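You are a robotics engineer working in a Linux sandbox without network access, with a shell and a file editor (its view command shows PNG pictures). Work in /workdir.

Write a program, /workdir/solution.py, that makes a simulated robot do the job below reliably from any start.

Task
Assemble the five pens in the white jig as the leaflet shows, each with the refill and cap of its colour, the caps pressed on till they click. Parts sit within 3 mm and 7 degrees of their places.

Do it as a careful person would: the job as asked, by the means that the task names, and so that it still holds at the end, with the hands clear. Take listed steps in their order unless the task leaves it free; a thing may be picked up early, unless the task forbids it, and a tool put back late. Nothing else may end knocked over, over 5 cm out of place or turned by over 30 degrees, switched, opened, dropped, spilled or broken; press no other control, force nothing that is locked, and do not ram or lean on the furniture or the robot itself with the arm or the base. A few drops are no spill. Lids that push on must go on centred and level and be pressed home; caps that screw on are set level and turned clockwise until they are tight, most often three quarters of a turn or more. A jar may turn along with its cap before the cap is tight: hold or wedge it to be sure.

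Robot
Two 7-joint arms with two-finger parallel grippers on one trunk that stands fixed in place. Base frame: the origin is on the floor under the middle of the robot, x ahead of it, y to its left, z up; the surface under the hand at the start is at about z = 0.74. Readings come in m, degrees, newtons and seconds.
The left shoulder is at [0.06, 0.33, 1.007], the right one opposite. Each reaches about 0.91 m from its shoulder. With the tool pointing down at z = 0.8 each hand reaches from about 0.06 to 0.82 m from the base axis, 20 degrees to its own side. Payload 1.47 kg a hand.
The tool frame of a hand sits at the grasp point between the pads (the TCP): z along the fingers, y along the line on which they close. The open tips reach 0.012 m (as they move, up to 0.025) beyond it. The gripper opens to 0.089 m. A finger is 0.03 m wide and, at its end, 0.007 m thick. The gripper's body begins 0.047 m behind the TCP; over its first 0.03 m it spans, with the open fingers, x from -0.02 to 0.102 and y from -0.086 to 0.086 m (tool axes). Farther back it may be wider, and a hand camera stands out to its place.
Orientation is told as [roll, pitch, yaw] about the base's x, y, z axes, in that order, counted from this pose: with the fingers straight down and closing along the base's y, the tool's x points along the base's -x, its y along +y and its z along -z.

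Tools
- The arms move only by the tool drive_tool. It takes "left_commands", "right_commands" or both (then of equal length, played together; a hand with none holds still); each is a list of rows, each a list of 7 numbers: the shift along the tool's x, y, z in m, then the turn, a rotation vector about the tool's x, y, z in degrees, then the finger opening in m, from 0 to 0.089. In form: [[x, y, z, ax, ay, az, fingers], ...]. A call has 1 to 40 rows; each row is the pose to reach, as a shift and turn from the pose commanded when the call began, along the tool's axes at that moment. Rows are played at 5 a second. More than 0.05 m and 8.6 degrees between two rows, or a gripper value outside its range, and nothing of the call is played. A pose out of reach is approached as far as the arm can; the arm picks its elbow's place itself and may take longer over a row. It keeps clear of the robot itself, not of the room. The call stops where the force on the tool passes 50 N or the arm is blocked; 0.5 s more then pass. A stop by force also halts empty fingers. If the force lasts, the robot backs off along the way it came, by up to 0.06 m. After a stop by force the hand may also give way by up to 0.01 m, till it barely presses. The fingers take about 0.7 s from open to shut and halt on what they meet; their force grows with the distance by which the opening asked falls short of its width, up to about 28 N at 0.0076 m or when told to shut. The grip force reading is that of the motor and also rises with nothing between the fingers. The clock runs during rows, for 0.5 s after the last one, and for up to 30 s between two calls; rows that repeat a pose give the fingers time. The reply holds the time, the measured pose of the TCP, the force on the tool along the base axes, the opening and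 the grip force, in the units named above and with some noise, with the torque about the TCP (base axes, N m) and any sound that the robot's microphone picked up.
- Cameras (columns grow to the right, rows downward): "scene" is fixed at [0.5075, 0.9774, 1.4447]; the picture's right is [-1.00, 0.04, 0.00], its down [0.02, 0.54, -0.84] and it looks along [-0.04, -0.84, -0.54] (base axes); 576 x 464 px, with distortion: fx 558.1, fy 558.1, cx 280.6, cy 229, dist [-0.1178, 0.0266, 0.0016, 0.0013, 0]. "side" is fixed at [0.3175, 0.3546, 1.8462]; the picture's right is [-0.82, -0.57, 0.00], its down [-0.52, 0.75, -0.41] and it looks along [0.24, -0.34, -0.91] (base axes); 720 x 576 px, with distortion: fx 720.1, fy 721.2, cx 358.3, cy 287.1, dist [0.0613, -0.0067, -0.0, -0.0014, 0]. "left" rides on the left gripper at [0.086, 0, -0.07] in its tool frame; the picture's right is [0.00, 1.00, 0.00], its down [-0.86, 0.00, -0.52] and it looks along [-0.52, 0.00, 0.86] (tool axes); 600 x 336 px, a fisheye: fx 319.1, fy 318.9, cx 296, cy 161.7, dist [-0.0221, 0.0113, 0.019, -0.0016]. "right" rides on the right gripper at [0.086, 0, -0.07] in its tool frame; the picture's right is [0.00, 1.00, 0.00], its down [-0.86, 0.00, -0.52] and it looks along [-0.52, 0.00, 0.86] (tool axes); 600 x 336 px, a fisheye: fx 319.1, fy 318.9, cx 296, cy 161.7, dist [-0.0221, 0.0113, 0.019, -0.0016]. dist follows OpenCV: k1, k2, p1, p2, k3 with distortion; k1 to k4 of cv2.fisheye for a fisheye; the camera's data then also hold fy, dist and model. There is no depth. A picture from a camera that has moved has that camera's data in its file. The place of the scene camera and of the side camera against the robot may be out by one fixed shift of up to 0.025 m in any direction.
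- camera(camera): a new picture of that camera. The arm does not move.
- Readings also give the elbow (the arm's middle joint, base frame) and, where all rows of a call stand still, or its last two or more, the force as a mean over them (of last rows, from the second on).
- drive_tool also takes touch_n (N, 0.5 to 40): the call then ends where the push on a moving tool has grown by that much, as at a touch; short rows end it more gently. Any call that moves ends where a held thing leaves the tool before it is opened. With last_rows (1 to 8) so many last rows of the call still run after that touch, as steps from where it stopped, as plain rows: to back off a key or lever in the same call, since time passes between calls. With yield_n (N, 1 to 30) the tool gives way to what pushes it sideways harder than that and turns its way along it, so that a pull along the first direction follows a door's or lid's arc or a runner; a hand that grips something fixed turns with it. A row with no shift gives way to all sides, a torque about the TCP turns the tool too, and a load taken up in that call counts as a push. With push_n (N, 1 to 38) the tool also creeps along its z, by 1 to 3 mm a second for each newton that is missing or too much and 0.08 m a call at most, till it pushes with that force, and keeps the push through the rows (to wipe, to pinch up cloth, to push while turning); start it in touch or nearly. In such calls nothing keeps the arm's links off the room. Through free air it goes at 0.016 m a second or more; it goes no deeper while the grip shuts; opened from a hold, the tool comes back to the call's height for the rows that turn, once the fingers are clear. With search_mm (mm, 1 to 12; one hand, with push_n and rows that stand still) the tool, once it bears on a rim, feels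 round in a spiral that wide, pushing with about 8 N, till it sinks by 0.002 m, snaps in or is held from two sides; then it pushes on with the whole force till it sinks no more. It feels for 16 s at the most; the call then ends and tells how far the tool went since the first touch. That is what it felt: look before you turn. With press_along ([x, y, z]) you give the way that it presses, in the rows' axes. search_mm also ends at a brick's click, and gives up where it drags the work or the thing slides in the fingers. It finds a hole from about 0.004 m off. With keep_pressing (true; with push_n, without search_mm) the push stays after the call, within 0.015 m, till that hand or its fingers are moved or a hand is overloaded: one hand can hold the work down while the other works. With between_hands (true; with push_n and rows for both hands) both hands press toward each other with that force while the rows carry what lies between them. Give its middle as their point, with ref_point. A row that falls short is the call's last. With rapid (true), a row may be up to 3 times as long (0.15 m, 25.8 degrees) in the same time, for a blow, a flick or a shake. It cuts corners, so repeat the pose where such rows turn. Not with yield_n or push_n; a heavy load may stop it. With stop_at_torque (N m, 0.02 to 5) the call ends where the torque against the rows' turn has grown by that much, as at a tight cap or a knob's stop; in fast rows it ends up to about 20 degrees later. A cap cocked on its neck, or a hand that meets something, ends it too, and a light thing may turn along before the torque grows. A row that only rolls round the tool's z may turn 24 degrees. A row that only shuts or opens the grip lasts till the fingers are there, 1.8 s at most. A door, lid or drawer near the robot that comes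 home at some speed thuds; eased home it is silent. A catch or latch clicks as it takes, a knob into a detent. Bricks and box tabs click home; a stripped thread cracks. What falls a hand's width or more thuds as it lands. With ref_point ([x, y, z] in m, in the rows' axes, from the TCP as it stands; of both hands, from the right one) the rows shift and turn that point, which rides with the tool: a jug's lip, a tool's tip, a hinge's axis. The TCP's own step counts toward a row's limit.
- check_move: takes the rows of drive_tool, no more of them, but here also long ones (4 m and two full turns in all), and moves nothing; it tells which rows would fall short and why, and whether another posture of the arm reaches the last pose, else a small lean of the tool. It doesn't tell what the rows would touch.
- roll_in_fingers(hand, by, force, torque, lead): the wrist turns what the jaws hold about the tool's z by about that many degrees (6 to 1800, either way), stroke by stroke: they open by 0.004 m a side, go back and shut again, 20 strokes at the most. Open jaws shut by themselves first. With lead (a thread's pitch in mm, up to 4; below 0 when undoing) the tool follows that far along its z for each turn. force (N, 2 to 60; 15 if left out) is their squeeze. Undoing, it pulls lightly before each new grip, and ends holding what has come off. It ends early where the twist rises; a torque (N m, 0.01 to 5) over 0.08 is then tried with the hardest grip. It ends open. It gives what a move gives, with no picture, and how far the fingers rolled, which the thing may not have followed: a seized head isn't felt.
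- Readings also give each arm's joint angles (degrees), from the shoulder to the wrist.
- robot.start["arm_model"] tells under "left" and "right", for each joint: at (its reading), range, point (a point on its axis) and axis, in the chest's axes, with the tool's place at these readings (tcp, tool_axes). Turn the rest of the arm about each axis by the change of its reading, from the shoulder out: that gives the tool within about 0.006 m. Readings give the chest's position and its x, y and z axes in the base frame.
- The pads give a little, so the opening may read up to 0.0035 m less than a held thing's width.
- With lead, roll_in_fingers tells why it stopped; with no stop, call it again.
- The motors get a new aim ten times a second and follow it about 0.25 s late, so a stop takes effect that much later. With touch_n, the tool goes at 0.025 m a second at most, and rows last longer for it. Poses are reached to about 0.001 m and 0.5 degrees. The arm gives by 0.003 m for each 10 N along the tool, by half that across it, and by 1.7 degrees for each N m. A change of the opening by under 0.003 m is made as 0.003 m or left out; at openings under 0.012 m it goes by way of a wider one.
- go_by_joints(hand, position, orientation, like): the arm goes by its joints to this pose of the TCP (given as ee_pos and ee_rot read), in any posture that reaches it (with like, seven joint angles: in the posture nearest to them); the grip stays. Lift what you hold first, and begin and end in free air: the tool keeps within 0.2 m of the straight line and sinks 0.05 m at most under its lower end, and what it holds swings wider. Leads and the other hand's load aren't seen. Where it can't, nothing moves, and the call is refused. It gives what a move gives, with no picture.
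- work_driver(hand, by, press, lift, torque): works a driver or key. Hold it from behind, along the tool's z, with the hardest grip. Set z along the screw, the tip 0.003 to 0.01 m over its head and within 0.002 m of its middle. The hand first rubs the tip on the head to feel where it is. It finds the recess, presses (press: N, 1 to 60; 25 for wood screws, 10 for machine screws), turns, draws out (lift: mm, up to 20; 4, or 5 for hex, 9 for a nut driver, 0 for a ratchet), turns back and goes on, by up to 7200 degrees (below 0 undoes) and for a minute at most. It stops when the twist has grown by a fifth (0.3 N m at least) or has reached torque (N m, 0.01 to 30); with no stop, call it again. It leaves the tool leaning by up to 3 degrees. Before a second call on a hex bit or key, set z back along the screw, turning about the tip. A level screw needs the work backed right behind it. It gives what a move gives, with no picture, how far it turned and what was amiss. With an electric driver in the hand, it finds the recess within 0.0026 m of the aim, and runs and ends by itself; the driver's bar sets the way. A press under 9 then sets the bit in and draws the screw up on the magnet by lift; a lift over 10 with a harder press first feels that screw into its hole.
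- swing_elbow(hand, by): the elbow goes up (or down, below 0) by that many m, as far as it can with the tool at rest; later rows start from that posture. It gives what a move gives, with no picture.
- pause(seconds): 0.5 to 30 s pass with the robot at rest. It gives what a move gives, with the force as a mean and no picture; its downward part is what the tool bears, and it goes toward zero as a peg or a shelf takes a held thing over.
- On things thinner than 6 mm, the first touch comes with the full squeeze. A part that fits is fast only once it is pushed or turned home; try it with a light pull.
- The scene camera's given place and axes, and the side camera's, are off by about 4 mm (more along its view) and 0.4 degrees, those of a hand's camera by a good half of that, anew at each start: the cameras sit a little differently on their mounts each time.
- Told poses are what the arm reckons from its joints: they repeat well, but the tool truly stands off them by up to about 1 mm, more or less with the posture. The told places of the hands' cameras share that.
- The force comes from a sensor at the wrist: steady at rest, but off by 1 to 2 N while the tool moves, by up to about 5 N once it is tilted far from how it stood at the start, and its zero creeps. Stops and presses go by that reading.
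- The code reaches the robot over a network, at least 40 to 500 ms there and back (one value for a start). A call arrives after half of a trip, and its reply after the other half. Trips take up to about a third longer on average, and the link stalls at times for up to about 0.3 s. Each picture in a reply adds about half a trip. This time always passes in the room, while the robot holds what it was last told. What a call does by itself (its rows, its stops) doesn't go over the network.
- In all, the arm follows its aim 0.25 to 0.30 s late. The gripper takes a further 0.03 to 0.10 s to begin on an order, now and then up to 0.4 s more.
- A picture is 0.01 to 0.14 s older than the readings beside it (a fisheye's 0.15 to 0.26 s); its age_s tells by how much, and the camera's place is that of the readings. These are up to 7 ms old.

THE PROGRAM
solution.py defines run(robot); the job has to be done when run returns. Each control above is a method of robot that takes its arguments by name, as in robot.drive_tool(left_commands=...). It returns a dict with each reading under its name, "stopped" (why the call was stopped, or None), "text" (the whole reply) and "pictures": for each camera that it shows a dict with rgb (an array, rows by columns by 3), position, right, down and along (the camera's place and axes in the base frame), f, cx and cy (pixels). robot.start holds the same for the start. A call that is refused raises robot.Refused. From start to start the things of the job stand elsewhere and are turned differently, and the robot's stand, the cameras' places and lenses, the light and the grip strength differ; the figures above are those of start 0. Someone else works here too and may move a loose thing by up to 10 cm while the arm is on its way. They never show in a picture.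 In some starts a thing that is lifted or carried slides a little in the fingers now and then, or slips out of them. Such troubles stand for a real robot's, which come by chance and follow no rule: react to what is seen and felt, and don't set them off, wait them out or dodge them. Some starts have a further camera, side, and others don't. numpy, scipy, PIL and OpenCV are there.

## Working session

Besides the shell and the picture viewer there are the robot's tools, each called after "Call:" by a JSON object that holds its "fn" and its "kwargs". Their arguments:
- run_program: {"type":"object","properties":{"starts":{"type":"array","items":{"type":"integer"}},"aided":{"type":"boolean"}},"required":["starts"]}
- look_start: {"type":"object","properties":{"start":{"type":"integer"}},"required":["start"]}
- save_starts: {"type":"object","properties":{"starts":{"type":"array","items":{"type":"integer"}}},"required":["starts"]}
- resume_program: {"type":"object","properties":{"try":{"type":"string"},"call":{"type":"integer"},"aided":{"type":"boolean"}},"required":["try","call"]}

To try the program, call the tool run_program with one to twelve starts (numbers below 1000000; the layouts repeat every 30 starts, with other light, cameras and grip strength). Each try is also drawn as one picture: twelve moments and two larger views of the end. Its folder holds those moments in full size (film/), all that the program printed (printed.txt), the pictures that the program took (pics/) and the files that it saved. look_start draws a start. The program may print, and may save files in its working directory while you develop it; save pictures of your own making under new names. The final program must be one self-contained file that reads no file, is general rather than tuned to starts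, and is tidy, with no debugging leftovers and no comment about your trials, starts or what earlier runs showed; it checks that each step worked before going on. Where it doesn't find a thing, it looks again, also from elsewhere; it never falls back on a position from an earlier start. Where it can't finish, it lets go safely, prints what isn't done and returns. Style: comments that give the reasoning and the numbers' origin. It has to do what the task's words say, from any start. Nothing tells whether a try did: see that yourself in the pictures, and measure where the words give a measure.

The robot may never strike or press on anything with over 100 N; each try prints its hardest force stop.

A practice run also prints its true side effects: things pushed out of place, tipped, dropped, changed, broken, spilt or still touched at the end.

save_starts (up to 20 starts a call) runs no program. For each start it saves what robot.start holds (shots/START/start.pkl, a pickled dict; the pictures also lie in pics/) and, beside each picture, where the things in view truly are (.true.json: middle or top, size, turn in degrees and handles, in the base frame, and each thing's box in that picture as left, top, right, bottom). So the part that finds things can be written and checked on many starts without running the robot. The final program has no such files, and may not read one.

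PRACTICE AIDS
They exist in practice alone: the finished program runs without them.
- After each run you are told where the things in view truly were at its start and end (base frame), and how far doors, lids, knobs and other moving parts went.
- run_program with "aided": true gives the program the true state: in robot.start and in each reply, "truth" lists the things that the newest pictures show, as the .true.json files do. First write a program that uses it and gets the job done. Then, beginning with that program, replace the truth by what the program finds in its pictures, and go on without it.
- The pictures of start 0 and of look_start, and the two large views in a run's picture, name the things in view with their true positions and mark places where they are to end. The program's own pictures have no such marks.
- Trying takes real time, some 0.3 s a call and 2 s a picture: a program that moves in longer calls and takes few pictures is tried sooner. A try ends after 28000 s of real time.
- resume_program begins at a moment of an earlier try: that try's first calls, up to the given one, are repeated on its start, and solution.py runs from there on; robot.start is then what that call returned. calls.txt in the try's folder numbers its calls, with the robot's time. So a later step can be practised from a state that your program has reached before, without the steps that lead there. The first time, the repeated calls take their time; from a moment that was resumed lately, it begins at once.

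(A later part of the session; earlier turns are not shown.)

```bash
cd /workdir && cat src/a_head.py src/b_vision.py && cat tmp/t5.py && cat build.sh exp.sh exp/e3.py
```

```text
"""Assemble five pens in the white jig: barrels, refills, centre rings, caps.

Everything is found with the two hand cameras. Each camera is first calibrated
on the jig; after that the known shapes of the kit are fitted to the edges in
its pictures. A part is taken from its rack, looked at in the fingers, lowered
into its place by touch and looked at again. One that slips out of the fingers
is searched for and picked up where it lies. Lengths are in m and angles in
degrees, in the base frame unless said otherwise.
"""
import copy
import functools
import itertools
from collections import namedtuple

import cv2
import numpy as np
from scipy.optimize import least_squares, linear_sum_assignment
from scipy.spatial.transform import Rotation

MM = 0.001
AHEAD, LEFT, UP = np.eye(3)

# ---------------------------------------------------------------- the kit
# Sizes are those of the kit, measured by triangulation and by touch.
TABLE = 0.740
PENS = 5
PITCH = 40 * MM                     # between neighbours, in the jig and in both racks
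JIG_TOP = TABLE + 50 * MM
NECK_TOP = TABLE + 92 * MM          # of a barrel in the jig
REFILL_TOP = TABLE + 122 * MM       # of a refill in its barrel
HOLE_RADIUS, DOT_RADIUS = 7.5 * MM, 6 * MM
DOT_OFFSET = 23.5 * MM              # from each hole to its colour dot
RACK_SIZE = (210 * MM, 100 * MM)

# A part is a stack of cylinders. Places on it count from its foot, which is its lower end in the pen.
Section = namedtuple("Section", "low high radius paint")
Kind = namedtuple("Kind", [
    "name", "length", "width", "sections",
    "stored", "side",               # in the rack: the height of the foot, the row's place across the rack
    "seated",                       # the height of the foot in the finished pen
    "entry",                        # the height of what it has to pass first on its way down
    "freed", "caught",              # the foot is lowered to the first height; from the second on it is safely in
    "tips",                         # where the fingertips end when it is taken standing
    "station",                      # where they touch the table when it is taken lying
])


def sections(*rows):
    return tuple(Section(low * MM, high * MM, radius * MM, paint) for low, high, radius, paint in rows)


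# The barrel drops its last few mm by itself, which leaves it free of side load.
BARREL = Kind("barrel", 86 * MM, 14 * MM,
              sections((18, 70, 6.8, "own"), (70, 85.7, 5.1, "brass"), (0, 18, 3, "chrome")),
              stored=TABLE + 6 * MM, side=26 * MM, seated=TABLE + 6 * MM, entry=JIG_TOP,
              freed=TABLE + 12 * MM, caught=TABLE + 30 * MM, tips=48 * MM, station=64 * MM)
# The barrel's bore narrows 28 mm below the neck. A refill that is pushed there
# may wedge, while a free one slides by; so it is let go above that step.
REFILL = Kind("refill", 98 * MM, 5.5 * MM, sections((11, 96.5, 2.7, "own"), (0, 11, 1.2, "chrome")),
              stored=TABLE + 6 * MM, side=-26 * MM, seated=TABLE + 24 * MM, entry=NECK_TOP,
              freed=NECK_TOP - 22 * MM, caught=NECK_TOP - 12 * MM, tips=72 * MM, station=55 * MM)
RING = Kind("ring", 8 * MM, 17 * MM, sections((0.5, 8, 8.2, "brass")),
            stored=TABLE + 24 * MM, side=26 * MM, seated=TABLE + 76 * MM, entry=REFILL_TOP,
            freed=TABLE + 74 * MM, caught=TABLE + 82 * MM, tips=-6.5 * MM, station=4 * MM)
CAP = Kind("cap", 61 * MM, 14 * MM, sections((0, 54, 6.8, "own"), (54, 61, 5.5, "chrome")),
           stored=TABLE + 14 * MM, side=-26 * MM, seated=TABLE + 84 * MM, entry=REFILL_TOP,
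           freed=TABLE + 82 * MM, caught=TABLE + 89 * MM, tips=22 * MM, station=24 * MM)
KINDS = (BARREL, REFILL, RING, CAP)     # in the leaflet's order

# A tint is the direction in RGB along which a surface stands out from grey surroundings.
DARK = -np.ones(3) / 3
BRASS = np.array([0.606, 0.170, -0.776])


class Trouble(Exception):
    """A step did not work out."""


# ---------------------------------------------------------------- geometry
def unit(vector):
    return vector / np.linalg.norm(vector, axis=-1, keepdims=True)


def level(point, height):
    return np.array([point[0], point[1], height])


def heading(vector):
    return np.degrees(np.arctan2(vector[1], vector[0]))


def wrap(angle):
    return (angle + 180) % 360 - 180


def turn(yaw):
    """The rotation about the vertical by this angle."""
    cos, sin = np.cos(np.radians(yaw)), np.sin(np.radians(yaw))
    return np.array([[cos, -sin, 0.0], [sin, cos, 0.0], [0.0, 0.0, 1.0]])


def across(axis):
    """Two directions at right angles to an axis, or to each of several."""
    first = unit(np.cross(axis, [0.01, 0.003, 1]))
    return first, np.cross(axis, first)


def tool_axes(roll, pitch, yaw):
    """The tool's axes, as columns, for an orientation as the robot tells it."""
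    return Rotation.from_euler("xyz", [roll, pitch, yaw], degrees=True).as_matrix() @ np.diag([-1.0, 1, -1])


class Pose(namedtuple("Pose", "position pitch yaw")):
    """A pose of the tool in which the fingers close on a level line. The yaw counts whole turns too."""

    @property
    def axes(self):
        return tool_axes(0, self.pitch, self.yaw)

    def at(self, position):
        return self._replace(position=position)

    def at_height(self, height):
        return self.at(level(self.position, height))


def crossing(start, change, low, high):
    """From which share to which share of its way a ray lies between two bounds."""
    return np.sort([(low - start) / (change + 1e-12), (high - start) / (change + 1e-12)], axis=0)


SHORT_OF = 0.995                    # sight lines end just short of a point, so that its own surface spares it


class Cylinder(namedtuple("Cylinder", "foot axis low high radius")):
    def distance(self, points):
        along = (points - self.foot) @ self.axis
        aside = np.linalg.norm(points - self.foot - along[:, None] * self.axis, axis=1)
        return np.max([aside - self.radius, self.low - along, along - self.high], axis=0)

    def hides(self, eye, points):
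        ray = points - eye
        start, rise = (eye - self.foot) @ self.axis, ray @ self.axis
        first, last = np.clip(crossing(start, rise, self.low, self.high), 0, SHORT_OF)
        origin, flat = eye - self.foot - start * self.axis, ray - rise[:, None] * self.axis
        nearest = np.clip(-(flat @ origin) / ((flat ** 2).sum(axis=1) + 1e-12), first, last)
        return (first < last) & (np.linalg.norm(origin + nearest[:, None] * flat, axis=1) < self.radius + 0.5 * MM)


class Block(namedtuple("Block", "middle yaw size")):
    """An upright box, given by the middle of its top."""

    def distance(self, points):
        local = (points - self.middle) @ turn(self.yaw)
        return np.maximum((np.abs(local[:, :2]) - np.array(self.size) / 2).max(axis=1), local[:, 2])

    def hides(self, eye, points):
        half = np.array(self.size) / 2
        first, last = crossing((eye - self.middle) @ turn(self.yaw), (points - eye) @ turn(self.yaw),
                               np.append(-half, -1), np.append(half, 0))
        return np.maximum(first.max(axis=1), 0) < np.minimum(last.min(axis=1), SHORT_OF)


def solids_of(things):
    return {key: solid for thing in things for key, solid in thing.solids().items()}


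# ---------------------------------------------------------------- pictures and edges
FINGERTIP = 24.8 * MM               # beyond the TCP, at the small openings used here
PAD = 15 * MM                       # half the width of a finger
WIDE = 0.089                        # the full opening
SEEN = 0.45                         # a thing is there if this share of its outline is found

# A finger as boxes in the tool frame, in mm: half width in x, y from the pad's face, z.
FINGER_BOXES = ((15.5, (0, 8), (-15, 25.5)), (11, (0, 15), (-20, 17.5)),
                (17, (1, 22), (-50, -13)), (15, (10, 55), (-70, -28)))

# An outline is a line of points on the edge of a convex thing whose middle is `inside`.
Outline = namedtuple("Outline", "view points inside tint solid")


def ramp(value, none, full):
    return np.clip((value - none) / (full - none), 0, 1)


def chroma(colour):
    """A colour without its brightness; near 0 for black and grey."""
    grey = colour.mean(axis=-1, keepdims=True)
    return (colour - grey) / (grey + 25)


class View:
    """A picture of a hand's fisheye camera, with the hand's pose at that time."""

    def __init__(self, picture, hand):
        self.raw = cv2.GaussianBlur(picture["rgb"].astype(np.float32), (0, 0), 0.8)
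        self.gain = hand.gain
        self.position, self.axes, self.opening = hand.position, hand.axes, hand.opening
        self.focal = np.array([picture["f"], picture.get("fy", picture["f"])])
        self.centre = np.array([picture["cx"], picture["cy"]])
        self.dist = np.asarray(picture["dist"], float)
        left, _, right = np.linalg.svd([picture["right"], picture["down"], picture["along"]])
        self.told = picture["position"] + hand.offset, left @ right
        self.place(hand.mount)
        self.free = self.finger_mask()

    def place(self, mount):
        """Correct the told camera pose by a shift and a rotation vector in its own axes."""
        eye, frame = self.told
        self.eye = eye + mount[:3] @ frame
        self.frame = Rotation.from_rotvec(mount[3:], degrees=True).as_matrix().T @ frame

    def mounted(self, mount):
        other = copy.copy(self)
        other.place(mount)
        return other

    def project(self, points):
        local = (points - self.eye) @ self.frame.T
        radius = np.hypot(local[..., 0], local[..., 1]) + 1e-12
        angle = np.arctan2(radius, local[..., 2])
        square, k = np.minimum(angle, 1.3) ** 2, self.dist
        angle = angle * (1 + square * (k[0] + square * (k[1] + square * (k[2] + square * k[3]))))
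        return local[..., :2] * (angle / radius)[..., None] * self.focal + self.centre

    def finger_mask(self):
        """1 where the picture shows neither the fingers nor its own border."""
        mask = np.zeros(self.raw.shape[:2], np.uint8)
        mask[2:-2, 2:-2] = 1
        for side, (half, across, along) in itertools.product((-1, 1), FINGER_BOXES):
            corners = np.array(list(itertools.product((-half, half), across, along))) * MM
            corners[:, 1] = side * (corners[:, 1] + self.opening / 2)
            corners[:, 2] -= 12 * MM * (self.opening / WIDE) ** 3      # open fingers draw back
            pixels = self.project(self.position + corners @ self.axes.T)
            cv2.fillConvexPoly(mask, cv2.convexHull(np.round(pixels).astype(np.int32)), 0)
        return mask

    @staticmethod
    def lookup(image, pixels, method=cv2.INTER_LINEAR):
        count = pixels.size // 2    # OpenCV wants them as a picture of moderate width
        grid = np.zeros((count // 256 + 1, 256, 2), np.float32)
        grid.reshape(-1, 2)[:count] = pixels.reshape(-1, 2)
        values = cv2.remap(image, grid, None, method).reshape(-1, *image.shape[2:])
        return values[:count].reshape(pixels.shape[:-1] + image.shape[2:])

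    def colours(self, pixels):
        return self.lookup(self.raw, pixels) * self.gain

    def shows(self, pixels):
        return self.lookup(self.free, pixels, cv2.INTER_NEAREST) > 0

    def sees(self, points, things):
        """Which points lie in the picture with none of the things in front."""
        seen = self.shows(self.project(points))
        for solid in solids_of(things).values():
            seen[seen] = ~solid.hides(self.eye, points[seen])
        return seen

    def likeness(self, tint):
        """For each pixel, from 0 to 1, how much it looks like a matt surface of this tint."""
        colours = self.raw * self.gain
        grey, colour = colours.mean(axis=2), chroma(colours)
        if tint is DARK:            # black is under half as bright as whatever it lies on
            ground = cv2.morphologyEx(grey, cv2.MORPH_CLOSE, np.ones((35, 35)))
            like = ramp(grey / (ground + 1), 0.6, 0.45) * ramp(np.linalg.norm(colour, axis=2), 0.3, 0.2)
        else:
            # Grey stays under a strength of 0.04; green falls to 0.1 in the shade or seen at a glance.
            # The nearest hues, brass and orange, lie 18 degrees apart. Blur ends at half the strength nearby.
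            strength = colour @ tint
            hue = np.degrees(np.arctan2(np.linalg.norm(np.cross(colour, tint), axis=2) - 0.02, strength))
            nearby = cv2.dilate(np.maximum(strength, 0.05), np.ones((5, 5)))
            like = ramp(strength, 0.05, 0.11) * ramp(hue, 13, 7) * ramp(strength / nearby, 0.25, 0.45)
        return np.float32(like * self.free)

    def plan(self, height, middle, half, step):
        """The picture as a map of a level plane: its points, colours and where they are seen."""
        ticks = np.arange(-half, half, step)
        x, y = np.meshgrid(middle[0] + ticks, middle[1] + ticks, indexing="ij")
        points = np.stack([x, y, np.full_like(x, height)], -1)
        pixels = self.project(points)
        return points, self.colours(pixels), self.shows(pixels)


class Edges:
    """The points of some outlines that no thing hides, with their outward normals in the pictures."""

    def __init__(self, outlines, things=()):
        self.views = list({id(line.view): line.view for line in outlines}.values())
        counts = [len(line.points) for line in outlines]
        groups = np.repeat([self.views.index(line.view) for line in outlines], counts)
        points = np.vstack([line.points for line in outlines])
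        normals, self.keep = [], []
        for line in outlines:
            pixels = line.view.project(line.points)
            along = np.gradient(pixels, axis=0)
            normal = along[:, ::-1] * [1, -1] / (np.linalg.norm(along, axis=1)[:, None] + 1e-9)
            normal *= np.sign(np.mean(np.sum(normal * (pixels - line.view.project(line.inside)), axis=1)))
            normals.append(normal)
            self.keep.extend(line.view.shows(pixels + 2.5 * normal) & line.view.shows(pixels - 2.5 * normal))
        self.keep = np.array(self.keep)
        for key, solid in solids_of(things).items():
            foreign = np.repeat([line.solid != key for line in outlines], counts)
            for index, view in enumerate(self.views):
                rows = foreign & self.keep & (groups == index)
                self.keep[rows] = ~solid.hides(view.eye, points[rows])
        self.groups, self.normals = groups[self.keep], np.vstack(normals)[self.keep]
        self.tints = np.repeat([line.tint for line in outlines], counts, axis=0)[self.keep]
        self.pixels = self.locate(outlines)

    def locate(self, outlines):
        return np.vstack([line.view.project(line.points) for line in outlines])[self.keep]

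    def fall(self, pixels):
        """How much each point's tint falls off across the outline, at places (points, tries, 2)."""
        result = np.zeros(pixels.shape[:2])
        for index, view in enumerate(self.views):
            rows = self.groups == index
            if rows.any():
                inner, outer = (pixels[rows] + side * 1.25 * self.normals[rows, None] for side in (-1, 1))
                change = np.einsum("ntc,nc->nt", view.colours(inner) - view.colours(outer), self.tints[rows])
                result[rows] = change * (view.shows(inner) & view.shows(outer))
        return result

    def measure(self, reach):
        """The way to the strongest edge along each normal, in pixels, and its weight."""
        steps = np.arange(-reach - 1, reach + 1.01, 0.25)
        fall = self.fall(self.pixels[:, None] + steps[:, None] * self.normals[:, None])
        best = fall.argmax(axis=1)
        strength = fall.max(axis=1)
        peak = np.maximum(fall - 0.7 * strength[:, None], 1e-9) * (np.abs(steps - steps[best, None]) <= 2)
        offset = peak @ steps / peak.sum(axis=1)
        # Grain makes falls of up to about 4 grey levels; 15 is a clear edge.
        return offset, ramp(strength, 4, 15) * (np.abs(steps[best]) <= reach)

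    def support(self):
        """The share of the points that have an edge within 1.2 pixels."""
        if len(self.pixels) < 8:
            return 0.0
        offset, weight = self.measure(2.0)
        return float(np.mean(np.minimum(2 * weight, 1) * (np.abs(offset) < 1.2)))


def fit(trace, spread, search=True):
    """Find the values, about 0 +- spread, at which a model lies on the pictures' edges.

    A random search that narrows down on the sum of the edges' strengths finds
    the right edges; robust least squares on their distances then refines it.
    trace(values) gives the model's outlines and the things that may hide them.
    Returns the values and the share of the outlines that was found.
    """
    spread = np.asarray(spread, float)
    random = np.random.default_rng(0)

    def linearise(at):
        edges = Edges(*trace(at * spread))
        slopes = [(edges.locate(trace((at + 0.01 * step) * spread)[0]) - edges.pixels) / 0.01
                  for step in np.eye(len(at))]
        return edges, np.stack(slopes, axis=-1)

    at = np.zeros(len(spread))
    for width in (1.0, 0.4, 0.15) if search else ():
        edges, slopes = linearise(at)
        if len(edges.pixels) < 8:
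            return at * spread, 0.0
        tries = np.vstack([0 * at, width * random.normal(size=(1500, len(at)))])
        fall = edges.fall(edges.pixels[:, None] + np.einsum("npk,tk->ntp", slopes, tries))
        score = np.tanh(fall / 15).mean(axis=0) - 0.01 * ((at + tries) ** 2).sum(axis=1)
        at = at + tries[score.argmax()]
    for reach in (3.0, 2.0, 2.0):
        edges, slopes = linearise(at)
        if len(edges.pixels) < 8:
            return at * spread, 0.0
        offset, weight = edges.measure(reach)
        across = np.einsum("np,npk->nk", edges.normals, slopes)
        step = np.zeros(len(at))
        for _ in range(6):
            trust = weight / (1 + ((offset - across @ step) / (0.3 * reach)) ** 2)
            step = np.linalg.solve((across.T * trust) @ across + np.eye(len(at)), (across.T * trust) @ offset - at)
        at = at + step
    return at * spread, Edges(*trace(at * spread)).support()


def sweep(points, response, inside, outside, yaws, count):
    """The best few (x, y, yaw) for a pattern of spots on a map: high response inside, low outside."""
    step = points[1, 0, 0] - points[0, 0, 0]
    half = int(np.linalg.norm(np.vstack([inside, outside]), axis=1).max() / step) + 1
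    scores = []
    for yaw in yaws:
        kernel = np.zeros((2 * half + 1, 2 * half + 1), np.float32)
        for spots, weight in ((inside, 1 / len(inside)), (outside, -1 / len(outside))):
            cells = np.round(spots @ turn(yaw)[:2, :2].T / step).astype(int) + half
            np.add.at(kernel, tuple(cells.T), weight)
        scores.append(cv2.filter2D(response.astype(np.float32), -1, kernel, borderType=cv2.BORDER_CONSTANT))
    best, turns = np.max(scores, axis=0), np.argmax(scores, axis=0)
    for _ in range(count):
        cell = np.unravel_index(best.argmax(), best.shape)
        yield points[cell][0], points[cell][1], yaws[turns[cell]]
        best[np.linalg.norm(points - points[cell], axis=-1) < 0.03] = -np.inf


import sys; sys.path.insert(0,'/workdir')
from dv import *
import re
def ratio(g,V,things):
    out=[]
    for v in V:
        E=[Edges([s],things) for s in g.outlines(v)[:2]]
        if all(len(e.pixels)>=8 for e in E):
            out.append(max(np.median(v.colours(e.pixels-2*e.normals).mean(axis=1))/np.median(v.colours(e.pixels+3*e.normals).mean(axis=1)) for e in E))
    return np.round(out,2)
for run in (20,22,18,17):
  for d in sorted(glob.glob('/workdir/runs/%03d_start*'%run)):
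    st=d.split('start')[1]; seen=[]
    if not os.path.exists(d+'/log.txt'): continue
    for m in re.finditer(r"strays (\d+) \['the (\w+) of pen 4\[\w+ mid \[(.*?)\] ax \[(.*?)\]",open(d+'/log.txt').read()):
        if m[2]=='ring': continue
        n=int(m[1]); V=[rv(run,n+i,st) for i in range(4)]; c=world(V[0]); p=[p for p in c.parts if p.kind.name==m[2] and p.pen==3][0]; p.state=LOST
        mid=np.array(m[3].split(),float); ax=unit(np.array(m[4].split(),float)); g=p.placed(mid-ax*p.kind.length/2,ax); far=abs(V[0].position[2]-OVERHEAD)<0.005
        if any(np.linalg.norm(mid-x)<0.03 and f==far for x,f in seen): continue
        seen.append((mid,far))
        T=[np.array(t['centre']) for v in V for t in v.truth if m[2] in t['name'] and 'centre' in t]
        print(run,st,n,m[2],'far' if far else 'near',np.round((mid-level(c.jig.middle,TABLE))*1000),'up' if g.upright else '','TRUE' if any(np.linalg.norm(t-mid)<0.012 for t in T) else '?',ratio(g,V,c.things()))
#!/bin/bash
cd /workdir
if [ "$1" = final ]; then cat src/[a-y]_*.py > solution.py; else cat src/[a-z]_*.py > solution.py; fi
python3 -c "import ast;ast.parse(open('solution.py').read())" && wc -l solution.py
#!/bin/bash
cd /workdir; cat src/[a-z]_*.py exp/$1.py > solution.py; python3 -c "import ast;ast.parse(open('solution.py').read())"
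DROPS.update(barrel=1,refill=1,ring=1,cap=1)
```

```bash
cd /workdir && cat src/c_things.py src/e_hand.py
```

```text
# ---------------------------------------------------------------- the things
STORED, HELD, LOST, LOOSE, SET = "stored", "held", "lost", "loose", "set"
UPRIGHT = np.cos(np.radians(12))    # twice the most that a part can lean in a hole


class Part:
    """A barrel, refill, ring or cap, on an axis that points from its foot to its top."""

    def __init__(self, kind, rack, slot):
        self.kind, self.rack, self.slot = kind, rack, slot
        self.state = STORED
        self.foot, self.axis = np.zeros(3), UP
        self.tint = BRASS if kind is RING else None     # the others' colours have to be read
        self.pen = slot             # the jig's hole that it belongs to; the rings are all alike
        self.clip = None            # the heading of a cap's clip, once it is on its pen
        self.misses, self.vain = 0, []      # tries that failed, and where it seemed to lie then

    def __str__(self):
        return f"the {self.kind.name} of pen {self.pen + 1}"

    def at(self, length):
        return self.foot + np.multiply.outer(length, self.axis)

    @property
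    def top(self):
        return self.at(self.kind.length)

    @property
    def middle(self):
        return self.at(self.kind.length / 2)

    @property
    def upright(self):
        return self.axis[2] > UPRIGHT

    @property
    def bulge(self):
        """How far the part reaches above and below its axis."""
        return self.kind.width / 2 * np.linalg.norm(self.axis[:2])

    def placed(self, foot, axis=UP):
        """A copy at another place."""
        other = copy.copy(self)
        other.foot, other.axis = foot, axis
        return other

    def solids(self):
        return {(self.kind.name, self.slot, index): Cylinder(self.foot, self.axis, *section[:3])
                for index, section in enumerate(self.kind.sections)}

    def facing(self, view):
        """Across the axis: the direction to the camera, the one aside of it, and the distance."""
        sight = view.eye - self.foot
        sight = sight - (sight @ self.axis) * self.axis
        return unit(sight), np.cross(self.axis, unit(sight)), np.linalg.norm(sight)

    def outlines(self, view):
        """The two sides and the end arcs of each matt section; chrome only mirrors its surroundings."""
        near, side, distance = self.facing(view)
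        eye = (view.eye - self.foot) @ self.axis
        arc = np.linspace(-0.9, 0.9, 14)
        lines = []
        for index, (low, high, radius, paint) in enumerate(self.kind.sections):
            tint = {"own": self.tint, "brass": BRASS, "chrome": None}[paint]
            if tint is None:
                continue

            def rim(lengths, angles):
                return self.at(lengths) + radius * (np.outer(np.cos(angles), near) + np.outer(np.sin(angles), side))

            # In the shade between the fingers the colour fades, and only a dark shape is left.
            shade = tint + 0.25 * DARK
            edge = np.arccos(min(radius / distance, 0.95))
            lengths = np.linspace(low + MM, high - MM, max(int((high - low) / (2 * MM)), 6))
            pieces = [(rim(lengths, sign * edge), shade) for sign in (-1, 1)]
            for end, beyond in ((low, eye < low), (high, eye > high)):
                joined = [other for other in self.kind.sections if other.paint != paint and end in other[:2]]
                if self.kind is REFILL and not joined:      # it ends in a ball
                    out = unit(np.cross(self.top - view.eye, side))
                    out *= np.sign(out @ self.axis)
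                    ball = np.outer(np.cos(arc * 1.5), out) + np.outer(np.sin(arc * 1.5), side)
                    pieces.append((self.at(end) + radius * ball, shade))
                elif joined and paint == "brass" and self.tint is not None:     # against the barrel's colour
                    pieces.append((rim(end, arc * edge), unit(BRASS - self.tint)))
                elif beyond and not joined:                 # the end face shows, so its far side is the edge
                    pieces.append((rim(end, np.pi + arc * (np.pi - edge)), shade))
                else:
                    pieces.append((rim(end, arc * edge), shade))
            key = (self.kind.name, self.slot, index)
            lines += [Outline(view, points, self.at((low + high) / 2), way, key) for points, way in pieces]
        return lines

    def locate(self, views, modes, things, least=SEEN):
        """Fit the part to some pictures and return the share of its outline that shows.

        modes are the ways in which it may be off: pairs of likely shifts of its foot and its top.
        It keeps its place if less than the least share shows.
        """
        modes = np.array(modes)

        def bent(values):
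            foot_shift, top_shift = np.tensordot(values, modes, 1)
            return self.placed(self.foot + foot_shift, unit(self.top + top_shift - self.foot - foot_shift))

        def trace(values):
            other = bent(values)
            return [line for view in views for line in other.outlines(view)], [*things, other]

        values, support = fit(trace, np.ones(len(modes)))
        if support > least:
            found = bent(values)
            self.foot, self.axis = found.foot, found.axis
        return support

    def swaying(self, foot, top, along=0.0):
        """The modes of a part whose ends may be off to the side, and that may be off along its axis."""
        modes = [pair for way in across(self.axis) for pair in ((foot * way, 0 * way), (0 * way, top * way))]
        return modes + [(along * self.axis, along * self.axis)] * (along > 0)

    def sliding(self, spread):
        """The modes of a part that may be off on a level surface: shifted, and turned if it lies."""
        swing = spread * across(self.axis)[0]
        return shifting(spread) + [(-swing, swing)] * (not self.upright)

    def face(self, view, things):
        """The visible pixels along the coloured side that faces the camera."""
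        low, high, radius, _ = self.kind.sections[0]
        points = self.at(np.linspace(low + 3 * MM, high - 3 * MM, 40)) + radius * self.facing(view)[0]
        return view.project(points[view.sees(points, [thing for thing in things if thing is not self])])

    def find_clip(self, view):
        """The heading of a standing cap's clip if it faces the camera within 25 degrees, else None.

        It shows as a grey stripe, 17 degrees wide and 9 mm from the axis, on the cap's colour.
        """
        angles = heading(view.eye - self.foot) + np.arange(-45, 46)
        points = self.at(np.linspace(26, 46, 20) * MM)[:, None] + [9 * MM * turn(angle)[:, 0] for angle in angles]
        white = view.colours(view.project(points)).min(axis=2).mean(axis=0)
        stripe = white[15:-15] - np.maximum(white[:-30], white[30:])
        # A bare cap is darkest in its middle, so any stripe well above the grain is the clip.
        if stripe.max() < 8:
            return None
        return np.average(angles[15:-15], weights=np.maximum(stripe - stripe.max() / 2, 0))


def shifting(spread):
    """The modes of a part that may be so much aside as a whole."""
    return [(spread * way, spread * way) for way in (AHEAD, LEFT)]


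def dark_spot(view, middle, radius):
    angles = np.linspace(0, 2 * np.pi, 24, endpoint=False)
    circle = np.stack([np.cos(angles), np.sin(angles), 0 * angles], axis=1)
    return Outline(view, middle + radius * circle, middle, DARK, None)


class Jig:
    """The white block: five holes in a row along its own y, each with a colour dot in front."""

    def __init__(self, x, y, yaw):
        self.middle, self.yaw = np.array([x, y, JIG_TOP]), yaw

    def at(self, x, y, height=JIG_TOP):
        return level(self.middle + turn(self.yaw) @ [x, y, 0], height)

    def hole(self, pen):
        return self.at(0, (2 - pen) * PITCH)

    def dot(self, pen):
        return self.at(-DOT_OFFSET, (2 - pen) * PITCH)

    def spots(self):
        return np.array([place(pen) for place in (self.hole, self.dot) for pen in range(PENS)])

    def moved(self, x, y, yaw):
        return Jig(self.middle[0] + x, self.middle[1] + y, self.yaw + yaw)

    def solids(self):
        return {"jig": Block(self.at(-6 * MM, 0), self.yaw, (60 * MM, 210 * MM)),
                "tabs": Block(self.at(-6 * MM, 0, TABLE + 5 * MM), self.yaw, (24 * MM, 254 * MM))}

    def behind(self, points):
        """How far these lie behind the row of holes."""
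        return (points - self.middle) @ turn(self.yaw)[:, 0]

    def find_leaflet(self, view):
        """How far behind the holes the leaflet begins: there its shadow gives way to white paper."""
        points, colours, seen = view.plan(TABLE, self.at(0.17, 0), 0.1, 2 * MM)
        grey = cv2.blur(colours.mean(axis=2), (3, 1))
        edge = (grey[3:] > 1.12 * grey[:-3]) & seen[3:] & seen[:-3]
        return np.sort([*self.behind(points[:-3][edge]), *[0.25] * 20])[19]     # 20 cells are more than grain

    def outlines(self, view, filled=()):
        return ([dark_spot(view, self.dot(pen), DOT_RADIUS) for pen in range(PENS)]
                + [dark_spot(view, self.hole(pen), HOLE_RADIUS) for pen in range(PENS) if pen not in filled])

    @staticmethod
    def find(view):
        """Look for the pattern of ten dark spots anywhere on the table."""
        points, colours, seen = view.plan(JIG_TOP, (0.6, 0.0), 0.4, 2 * MM)
        grey = cv2.GaussianBlur(colours.min(axis=2), (0, 0), 1.0)
        ground = cv2.morphologyEx(grey, cv2.MORPH_CLOSE, cv2.getStructuringElement(cv2.MORPH_ELLIPSE, (11, 11)))
        spotted = np.minimum(1 - grey / (ground + 1), 0.3) * seen
        spots = Jig(0, 0, 0).spots()[:, :2]
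        for guess in sweep(points, spotted, spots, spots + [0, PITCH / 2], np.arange(-30, 31, 3), 3):
            jig = Jig(*guess)
            values, support = fit(lambda values: (jig.moved(*values).outlines(view), ()), [2 * MM, 2 * MM, 2])
            jig = jig.moved(*values)
            # With a spot out of sight, the pattern could sit one hole off.
            ends = [Edges(jig.outlines(view)[pen::PENS]).support() for pen in (0, PENS - 1)]
            if min(support, *ends) > SEEN and view.shows(view.project(jig.spots())).all():
                return jig
        return None


class Rack:
    """A dark block with two rows of five parts, in holes or on pegs. Its own x runs along the rows."""

    def __init__(self, kinds, top):
        self.kinds, self.name = kinds, f"the rack of the {kinds[0].name}s"
        self.middle, self.yaw, self.found = np.array([0.0, 0.0, top]), 0.0, False
        self.parts = [Part(kind, self, slot) for kind in kinds for slot in range(PENS)]

    @property
    def stored(self):
        return [part for part in self.parts if part.state == STORED]

    @property
    def pose(self):
        return np.array([*self.middle[:2], self.yaw])

    def home(self, part):
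        """Where the foot of this part stands in the rack."""
        return level(self.middle + turn(self.yaw) @ [(part.slot - 2) * PITCH, part.kind.side, 0], part.kind.stored)

    def put(self, x, y, yaw):
        self.middle, self.yaw, self.found = np.array([x, y, self.middle[2]]), yaw, True
        for part in self.stored:
            part.foot, part.axis = self.home(part), UP
        return self

    def placed(self, x, y, yaw):
        """A copy at another place."""
        other = copy.copy(self)
        other.parts = [copy.copy(part) for part in self.parts]
        return other.put(x, y, yaw)

    def solids(self):
        pegs = {(self.name, part.kind.name, part.slot): Cylinder(level(self.home(part), self.middle[2]), UP,
                                                                 0, 18 * MM, 4.5 * MM)
                for part in self.parts if part.kind in (RING, CAP)}
        return {self.name: Block(self.middle, self.yaw, RACK_SIZE), **pegs}

    def outlines(self, view):
        """The block's silhouette: its lower edge on the sides that face the camera, else its upper edge."""
        lines = []
        for quarter in range(4):
            out, along, _ = turn(self.yaw + 90 * quarter).T
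            depth, width = RACK_SIZE[quarter % 2], RACK_SIZE[1 - quarter % 2]
            points = self.middle + out * depth / 2 + np.outer(np.linspace(-0.45, 0.45, 30), along * width)
            if (view.eye - self.middle) @ out > depth / 2:
                points[:, 2] = TABLE
            lines.append(Outline(view, points, self.middle, DARK, self.name))
        for part in self.parts:
            if part.state == STORED and part.kind is REFILL:                # it leans, so only its lower half counts
                lines += [side._replace(points=side.points[:len(side.points) // 2]) for side in part.outlines(view)[:2]]
            elif part.state == STORED:
                lines += part.outlines(view)
            elif part.state == SET and part.kind in (BARREL, REFILL):       # these leave a hole
                lines.append(dark_spot(view, level(self.home(part), self.middle[2]), part.kind.width / 2 + 0.6 * MM))
        return lines

    def match(self, views, guess, spread, things):
        """The pose near a guess that fits the pictures best, and the share of the outlines found."""
        def trace(values):
            other = self.placed(*(guess + values))
            return [line for view in views for line in other.outlines(view)], [*things, other, *other.stored]

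        values, support = fit(trace, spread)
        return guess + values, support

    def follow(self, views, things):
        """Check that the rack still stands where it was, and refine its place."""
        pose, support = self.match(views, self.pose, [2 * MM, 2 * MM, 1], things)
        if support > SEEN:
            self.put(*pose)
        return support > SEEN

    def find(self, view, things):
        """Look for a dark rectangle of the rack's size with its parts on it, anywhere in the picture."""
        points, colours, seen = view.plan((self.middle[2] + TABLE) / 2, view.position, 0.45, 4 * MM)
        grey = colours.mean(axis=2)
        table = np.percentile(grey[seen], 70)
        dark = np.clip((0.7 - grey / table) / 0.15, -1, 1) * seen       # the racks are half as bright
        grid = np.mgrid[-0.14:0.141:0.008, -0.084:0.085:0.008].reshape(2, -1).T
        beyond = (np.abs(grid) - np.array(RACK_SIZE) / 2).max(axis=1)
        matches = []
        for guess in sweep(points, dark, grid[beyond < 0], grid[beyond > 4 * MM], np.arange(-75, 76, 5), 3):
            pose, _ = self.match([view], np.array(guess), [8 * MM, 8 * MM, 4], things)
            pose, support = self.match([view], pose, [2 * MM, 2 * MM, 1], things)
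            homes = np.array([self.placed(*pose).home(part) for part in self.parts])
            if view.shows(view.project(homes)).mean() > 0.5:
                matches.append((support, *pose))
        if not matches or max(matches)[0] < SEEN:
            return False
        self.put(*max(matches)[1:])
        return True


# ---------------------------------------------------------------- the hands
SHOULDER = np.array([0.06, 0.33, 1.007])            # the left one; the right one lies opposite
# From the arm model: the wrist's centre lies 0.247 m behind the TCP and 0.076 m
# toward the shoulder, and the stretched arm holds it 0.649 m from the shoulder.
WRIST_BACK, WRIST_ASIDE, REACH = 0.247, 0.076, 0.632
STEEP = 35                          # a tool that leans more than this brings the wrist near to straight
CLEAR = TABLE + 0.195               # with the TCP this high the fingertips pass 25 mm over a finished pen
OVERHEAD = TABLE + 0.24             # and here a part may swing in the fingers, too


@functools.lru_cache
def hand_points(opening):
    """Points on the hull of a hand, in the tool frame. The space between the fingers counts as filled."""
    half = opening / 2 / MM
    # Each piece is a run of cross sections in mm: (least x, greatest x, half width in y, z).
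    pads = (-15, 15, half + 7, 24.8), (-15, 15, half + 7, -15)
    fingers = (-9, 9, half + 13, 12.5), (-9, 9, half + 13, -14), (-13, 13, half + 53, -39)
    body = (-22, 22, 55, -47), (-55, 40, 50, -85), (-55, 45, 45, -220)
    camera = (70, 104, 18, -55), (35, 104, 18, -100)
    points = []
    for piece, step in ((pads, 5), (fingers, 6), (body, 10), (camera, 8)):
        def spaced(first, last):
            return np.linspace(first, last, int(np.abs(np.subtract(last, first)).max() / step) + 2)

        for low, high, side, z in np.vstack([spaced(*pair) for pair in zip(piece, piece[1:])]):
            points += [(x, y, z) for x in spaced(low, high) for y in spaced(-side, side)
                       if x in (low, high) or abs(y) == side or z == piece[0][3]]
    return np.array(points) * MM


def room(pose, opening, solids):
    """The hand's distance from each of some solids in this pose."""
    points = pose.position + hand_points(opening) @ pose.axes.T
    return np.array([solid.distance(points).min() for solid in solids])


def lowest(pose):
    """The height of the hand's lowest point in this pose."""
    return (pose.position + hand_points(0) @ pose.axes.T)[:, 2].min()


def between(start, stops, step):
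    """Poses on straight lines through some stops, close enough to be rows of one call."""
    path = []
    for stop in stops:
        swing = np.hypot(stop.pitch - start.pitch, stop.yaw - start.yaw)
        count = int(max(np.linalg.norm(stop.position - start.position) / step, swing / 7.5)) + 1
        path += [Pose(*(a + share * (b - a) for a, b in zip(start, stop))) for share in np.arange(1, count + 1) / count]
        start = stop
    return path


class Link:
    """The calls to the robot, with its latest readings."""

    def __init__(self, robot):
        self.robot, self.reading = robot, robot.start
        self.clicks = 0

    def call(self, control, **arguments):
        try:
            self.reading = getattr(self.robot, control)(**arguments)
        except self.robot.Refused as refusal:
            raise Trouble(f"{control} was refused: {refusal}") from refusal
        self.clicks += "snap" in str(self.reading.get("heard"))
        return self.reading["stopped"]

    def picture(self, camera):
        return self.robot.camera(camera=camera)["pictures"][camera]


class Hand:
    """One arm with its gripper and camera."""

    def __init__(self, link, name):
        self.link, self.name = link, name
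        self.side = 1 if name == "left" else -1
        self.shoulder = SHOULDER * [1, self.side, 1]
        self.asked, self.yaw, self.parked = WIDE, 0.0, False
        self.held = None
        self.mount, self.gain = np.zeros(6), None
        self.offset = np.zeros(3)   # the two arms' reckonings differ by a millimetre or two

    # ---- readings

    def read(self, what):
        return self.link.reading[f"{self.name}_{what}"]

    @property
    def position(self):
        return self.read("ee_pos") + self.offset

    @property
    def axes(self):
        return tool_axes(*self.read("ee_rot"))

    @property
    def pose(self):
        roll, pitch, yaw = self.read("ee_rot")
        return Pose(self.position, pitch, self.yaw + wrap(yaw - self.yaw))

    @property
    def opening(self):
        return self.read("opening")

    @property
    def load(self):
        """The force with which the work pushes the tool up."""
        return self.read("contact_force")[2]

    def look(self):
        view = View(self.link.picture(self.name), self)
        if self.gain is None:       # the grey table fills most of a first, wide view
            self.gain = view.gain = 110 / np.median(view.raw[view.free > 0], axis=0)
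        return view

    # ---- what the arm can do

    def bearing(self, point):
        return heading(point - self.shoulder)

    def facing(self, point, twist, pitch=0):
        """A pose at this point, or as near as the arm reaches, with its yaw counted from the arm's bearing."""
        return self.within_reach(Pose(point, pitch, self.bearing(point) + twist))

    def stretch(self, pose):
        """How far the wrist's centre lies from the shoulder in this pose."""
        along = pose.axes[:, 2]
        way = pose.position - WRIST_BACK * along - self.shoulder
        return np.linalg.norm(way - WRIST_ASIDE * unit(way - (way @ along) * along))

    def within_reach(self, pose):
        """The pose, drawn toward the shoulder as far as need be."""
        inward = unit(level(self.shoulder - pose.position, 0))
        while self.stretch(pose) > REACH + 10 * MM:
            pose = pose.at(pose.position + 2 * MM * inward)
        return pose

    def strain(self, pose, lift):
        """How awkward a pose is for the arm, which has to rise from it by so much."""
        beyond = self.stretch(pose.at(pose.position + lift * UP)) - REACH
        # The last joint is in its middle at a twist of -180 degrees. Past its ends the elbow has to swing.
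        twist = pose.yaw - self.bearing(pose.position)
        wound = abs(twist + 180) - 172
        # Leaning far and straight outward, the tool would come in line with the forearm.
        in_line = abs(pose.pitch) > STEEP and abs(wrap(twist + 180 * (pose.pitch > 0))) < 20
        if beyond > 10 * MM or wound > 42 or in_line:
            return np.inf
        return max(beyond, 0) / MM * 5 + max(wound, 0) * 0.3 + abs(twist + 18) * 0.02

    # ---- moving

    def drive(self, rows, **guards):
        rows = [[float(value) for value in (*row, self.asked)] for row in rows]
        stopped = self.link.call("drive_tool", **{f"{self.name}_commands": rows}, **guards)
        self.yaw, self.parked = self.pose.yaw, False
        if self.held and self.opening < self.held.kind.width / 2:
            part, self.held = self.held, None
            part.foot = self.position
            raise Trouble(f"{part} has slipped out of the fingers")
        return stopped

    def row(self, pose):
        """The row that leads from the present pose to this one."""
        return [*self.axes.T @ (pose.position - self.position),
                *Rotation.from_matrix(self.axes.T @ pose.axes).as_rotvec(degrees=True)]

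    def follow(self, stops, step=40 * MM, **guards):
        """Go through these poses. Returns why it stopped, if it did."""
        path = between(self.pose, stops, step)
        # A row is a turn from the call's start, so one call has to stay under half a turn.
        batch = 22 if np.ptp([pose.yaw for pose in path]) > 150 else 35
        while path:
            path[:1] = between(self.pose, path[:1], step)       # in case the arm lags
            leg, path = path[:batch], path[batch:]
            leg += [leg[-1]] * 2    # the arm follows late, and the pictures later still
            stopped = self.drive([self.row(pose) for pose in leg], **guards)
            if stopped:
                return stopped
        return None

    def miss(self, goal):
        """How far the tool is off a pose, in units of the arm's accuracy of 1 mm and 0.5 degrees."""
        row = self.row(goal)
        return max(np.linalg.norm(row[:3]) / MM, np.linalg.norm(row[3:]) / 0.5)

    def go(self, goal, via=(), step=40 * MM):
        """Move through free air, and check the arrival."""
        stopped = self.follow([*via, goal], step)
        for _ in range(2):
            if not stopped and self.miss(goal) > 2:
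                stopped = self.follow([goal], step)
        if stopped or self.miss(goal) > 6:
            raise Trouble(f"the {self.name} hand did not reach {goal.position.round(3)}: {stopped}")

    def rise(self, height, step=20 * MM):
        """Straight up as far as the arm reaches, if the TCP is lower."""
        if self.position[2] < height - 2 * MM:
            path = between(self.pose, [self.pose.at_height(height)], step - 3 * MM)
            self.follow([self.within_reach(pose) for pose in path], 45 * MM)

    def travel(self, goal, height=CLEAR, via=(), opening=None):
        """Up to this height, across by way of some poses, and down to the goal."""
        steep = max(abs(self.pose.pitch), abs(goal.pitch)) > STEEP
        height = max(height, OVERHEAD * steep)
        self.rise(height)
        self.asked = opening if opening is not None else self.asked
        high = [pose.at_height(max(height, pose.position[2])) for pose in (self.pose, *via, goal)]
        if steep:                   # turning upright keeps the wrist bent the same way all along
            high = [pose._replace(pitch=0) for pose in high] + high[-1:]
        self.go(goal, [self.within_reach(pose) for pose in high[1 - steep:]], 30 * MM if self.held else 40 * MM)

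    def grip(self, opening):
        self.held, self.asked = None, opening
        self.drive([[0] * 6])

    def park(self):
        """Out of the other hand's way, with the elbow up and the last joint wound the way the plans expect."""
        if self.parked:
            return
        self.rise(1.0)
        place = np.array([0.36, self.side * 0.40, 1.06])
        bearing = float(self.bearing(place))
        self.link.call("go_by_joints", hand=self.name, position=place.tolist(), orientation=[0, 0, bearing - 25],
                       like=[-self.side * bearing, -20, 0, 125, 0, 80, self.side * 155])
        self.yaw, self.parked = bearing - 25, True
```

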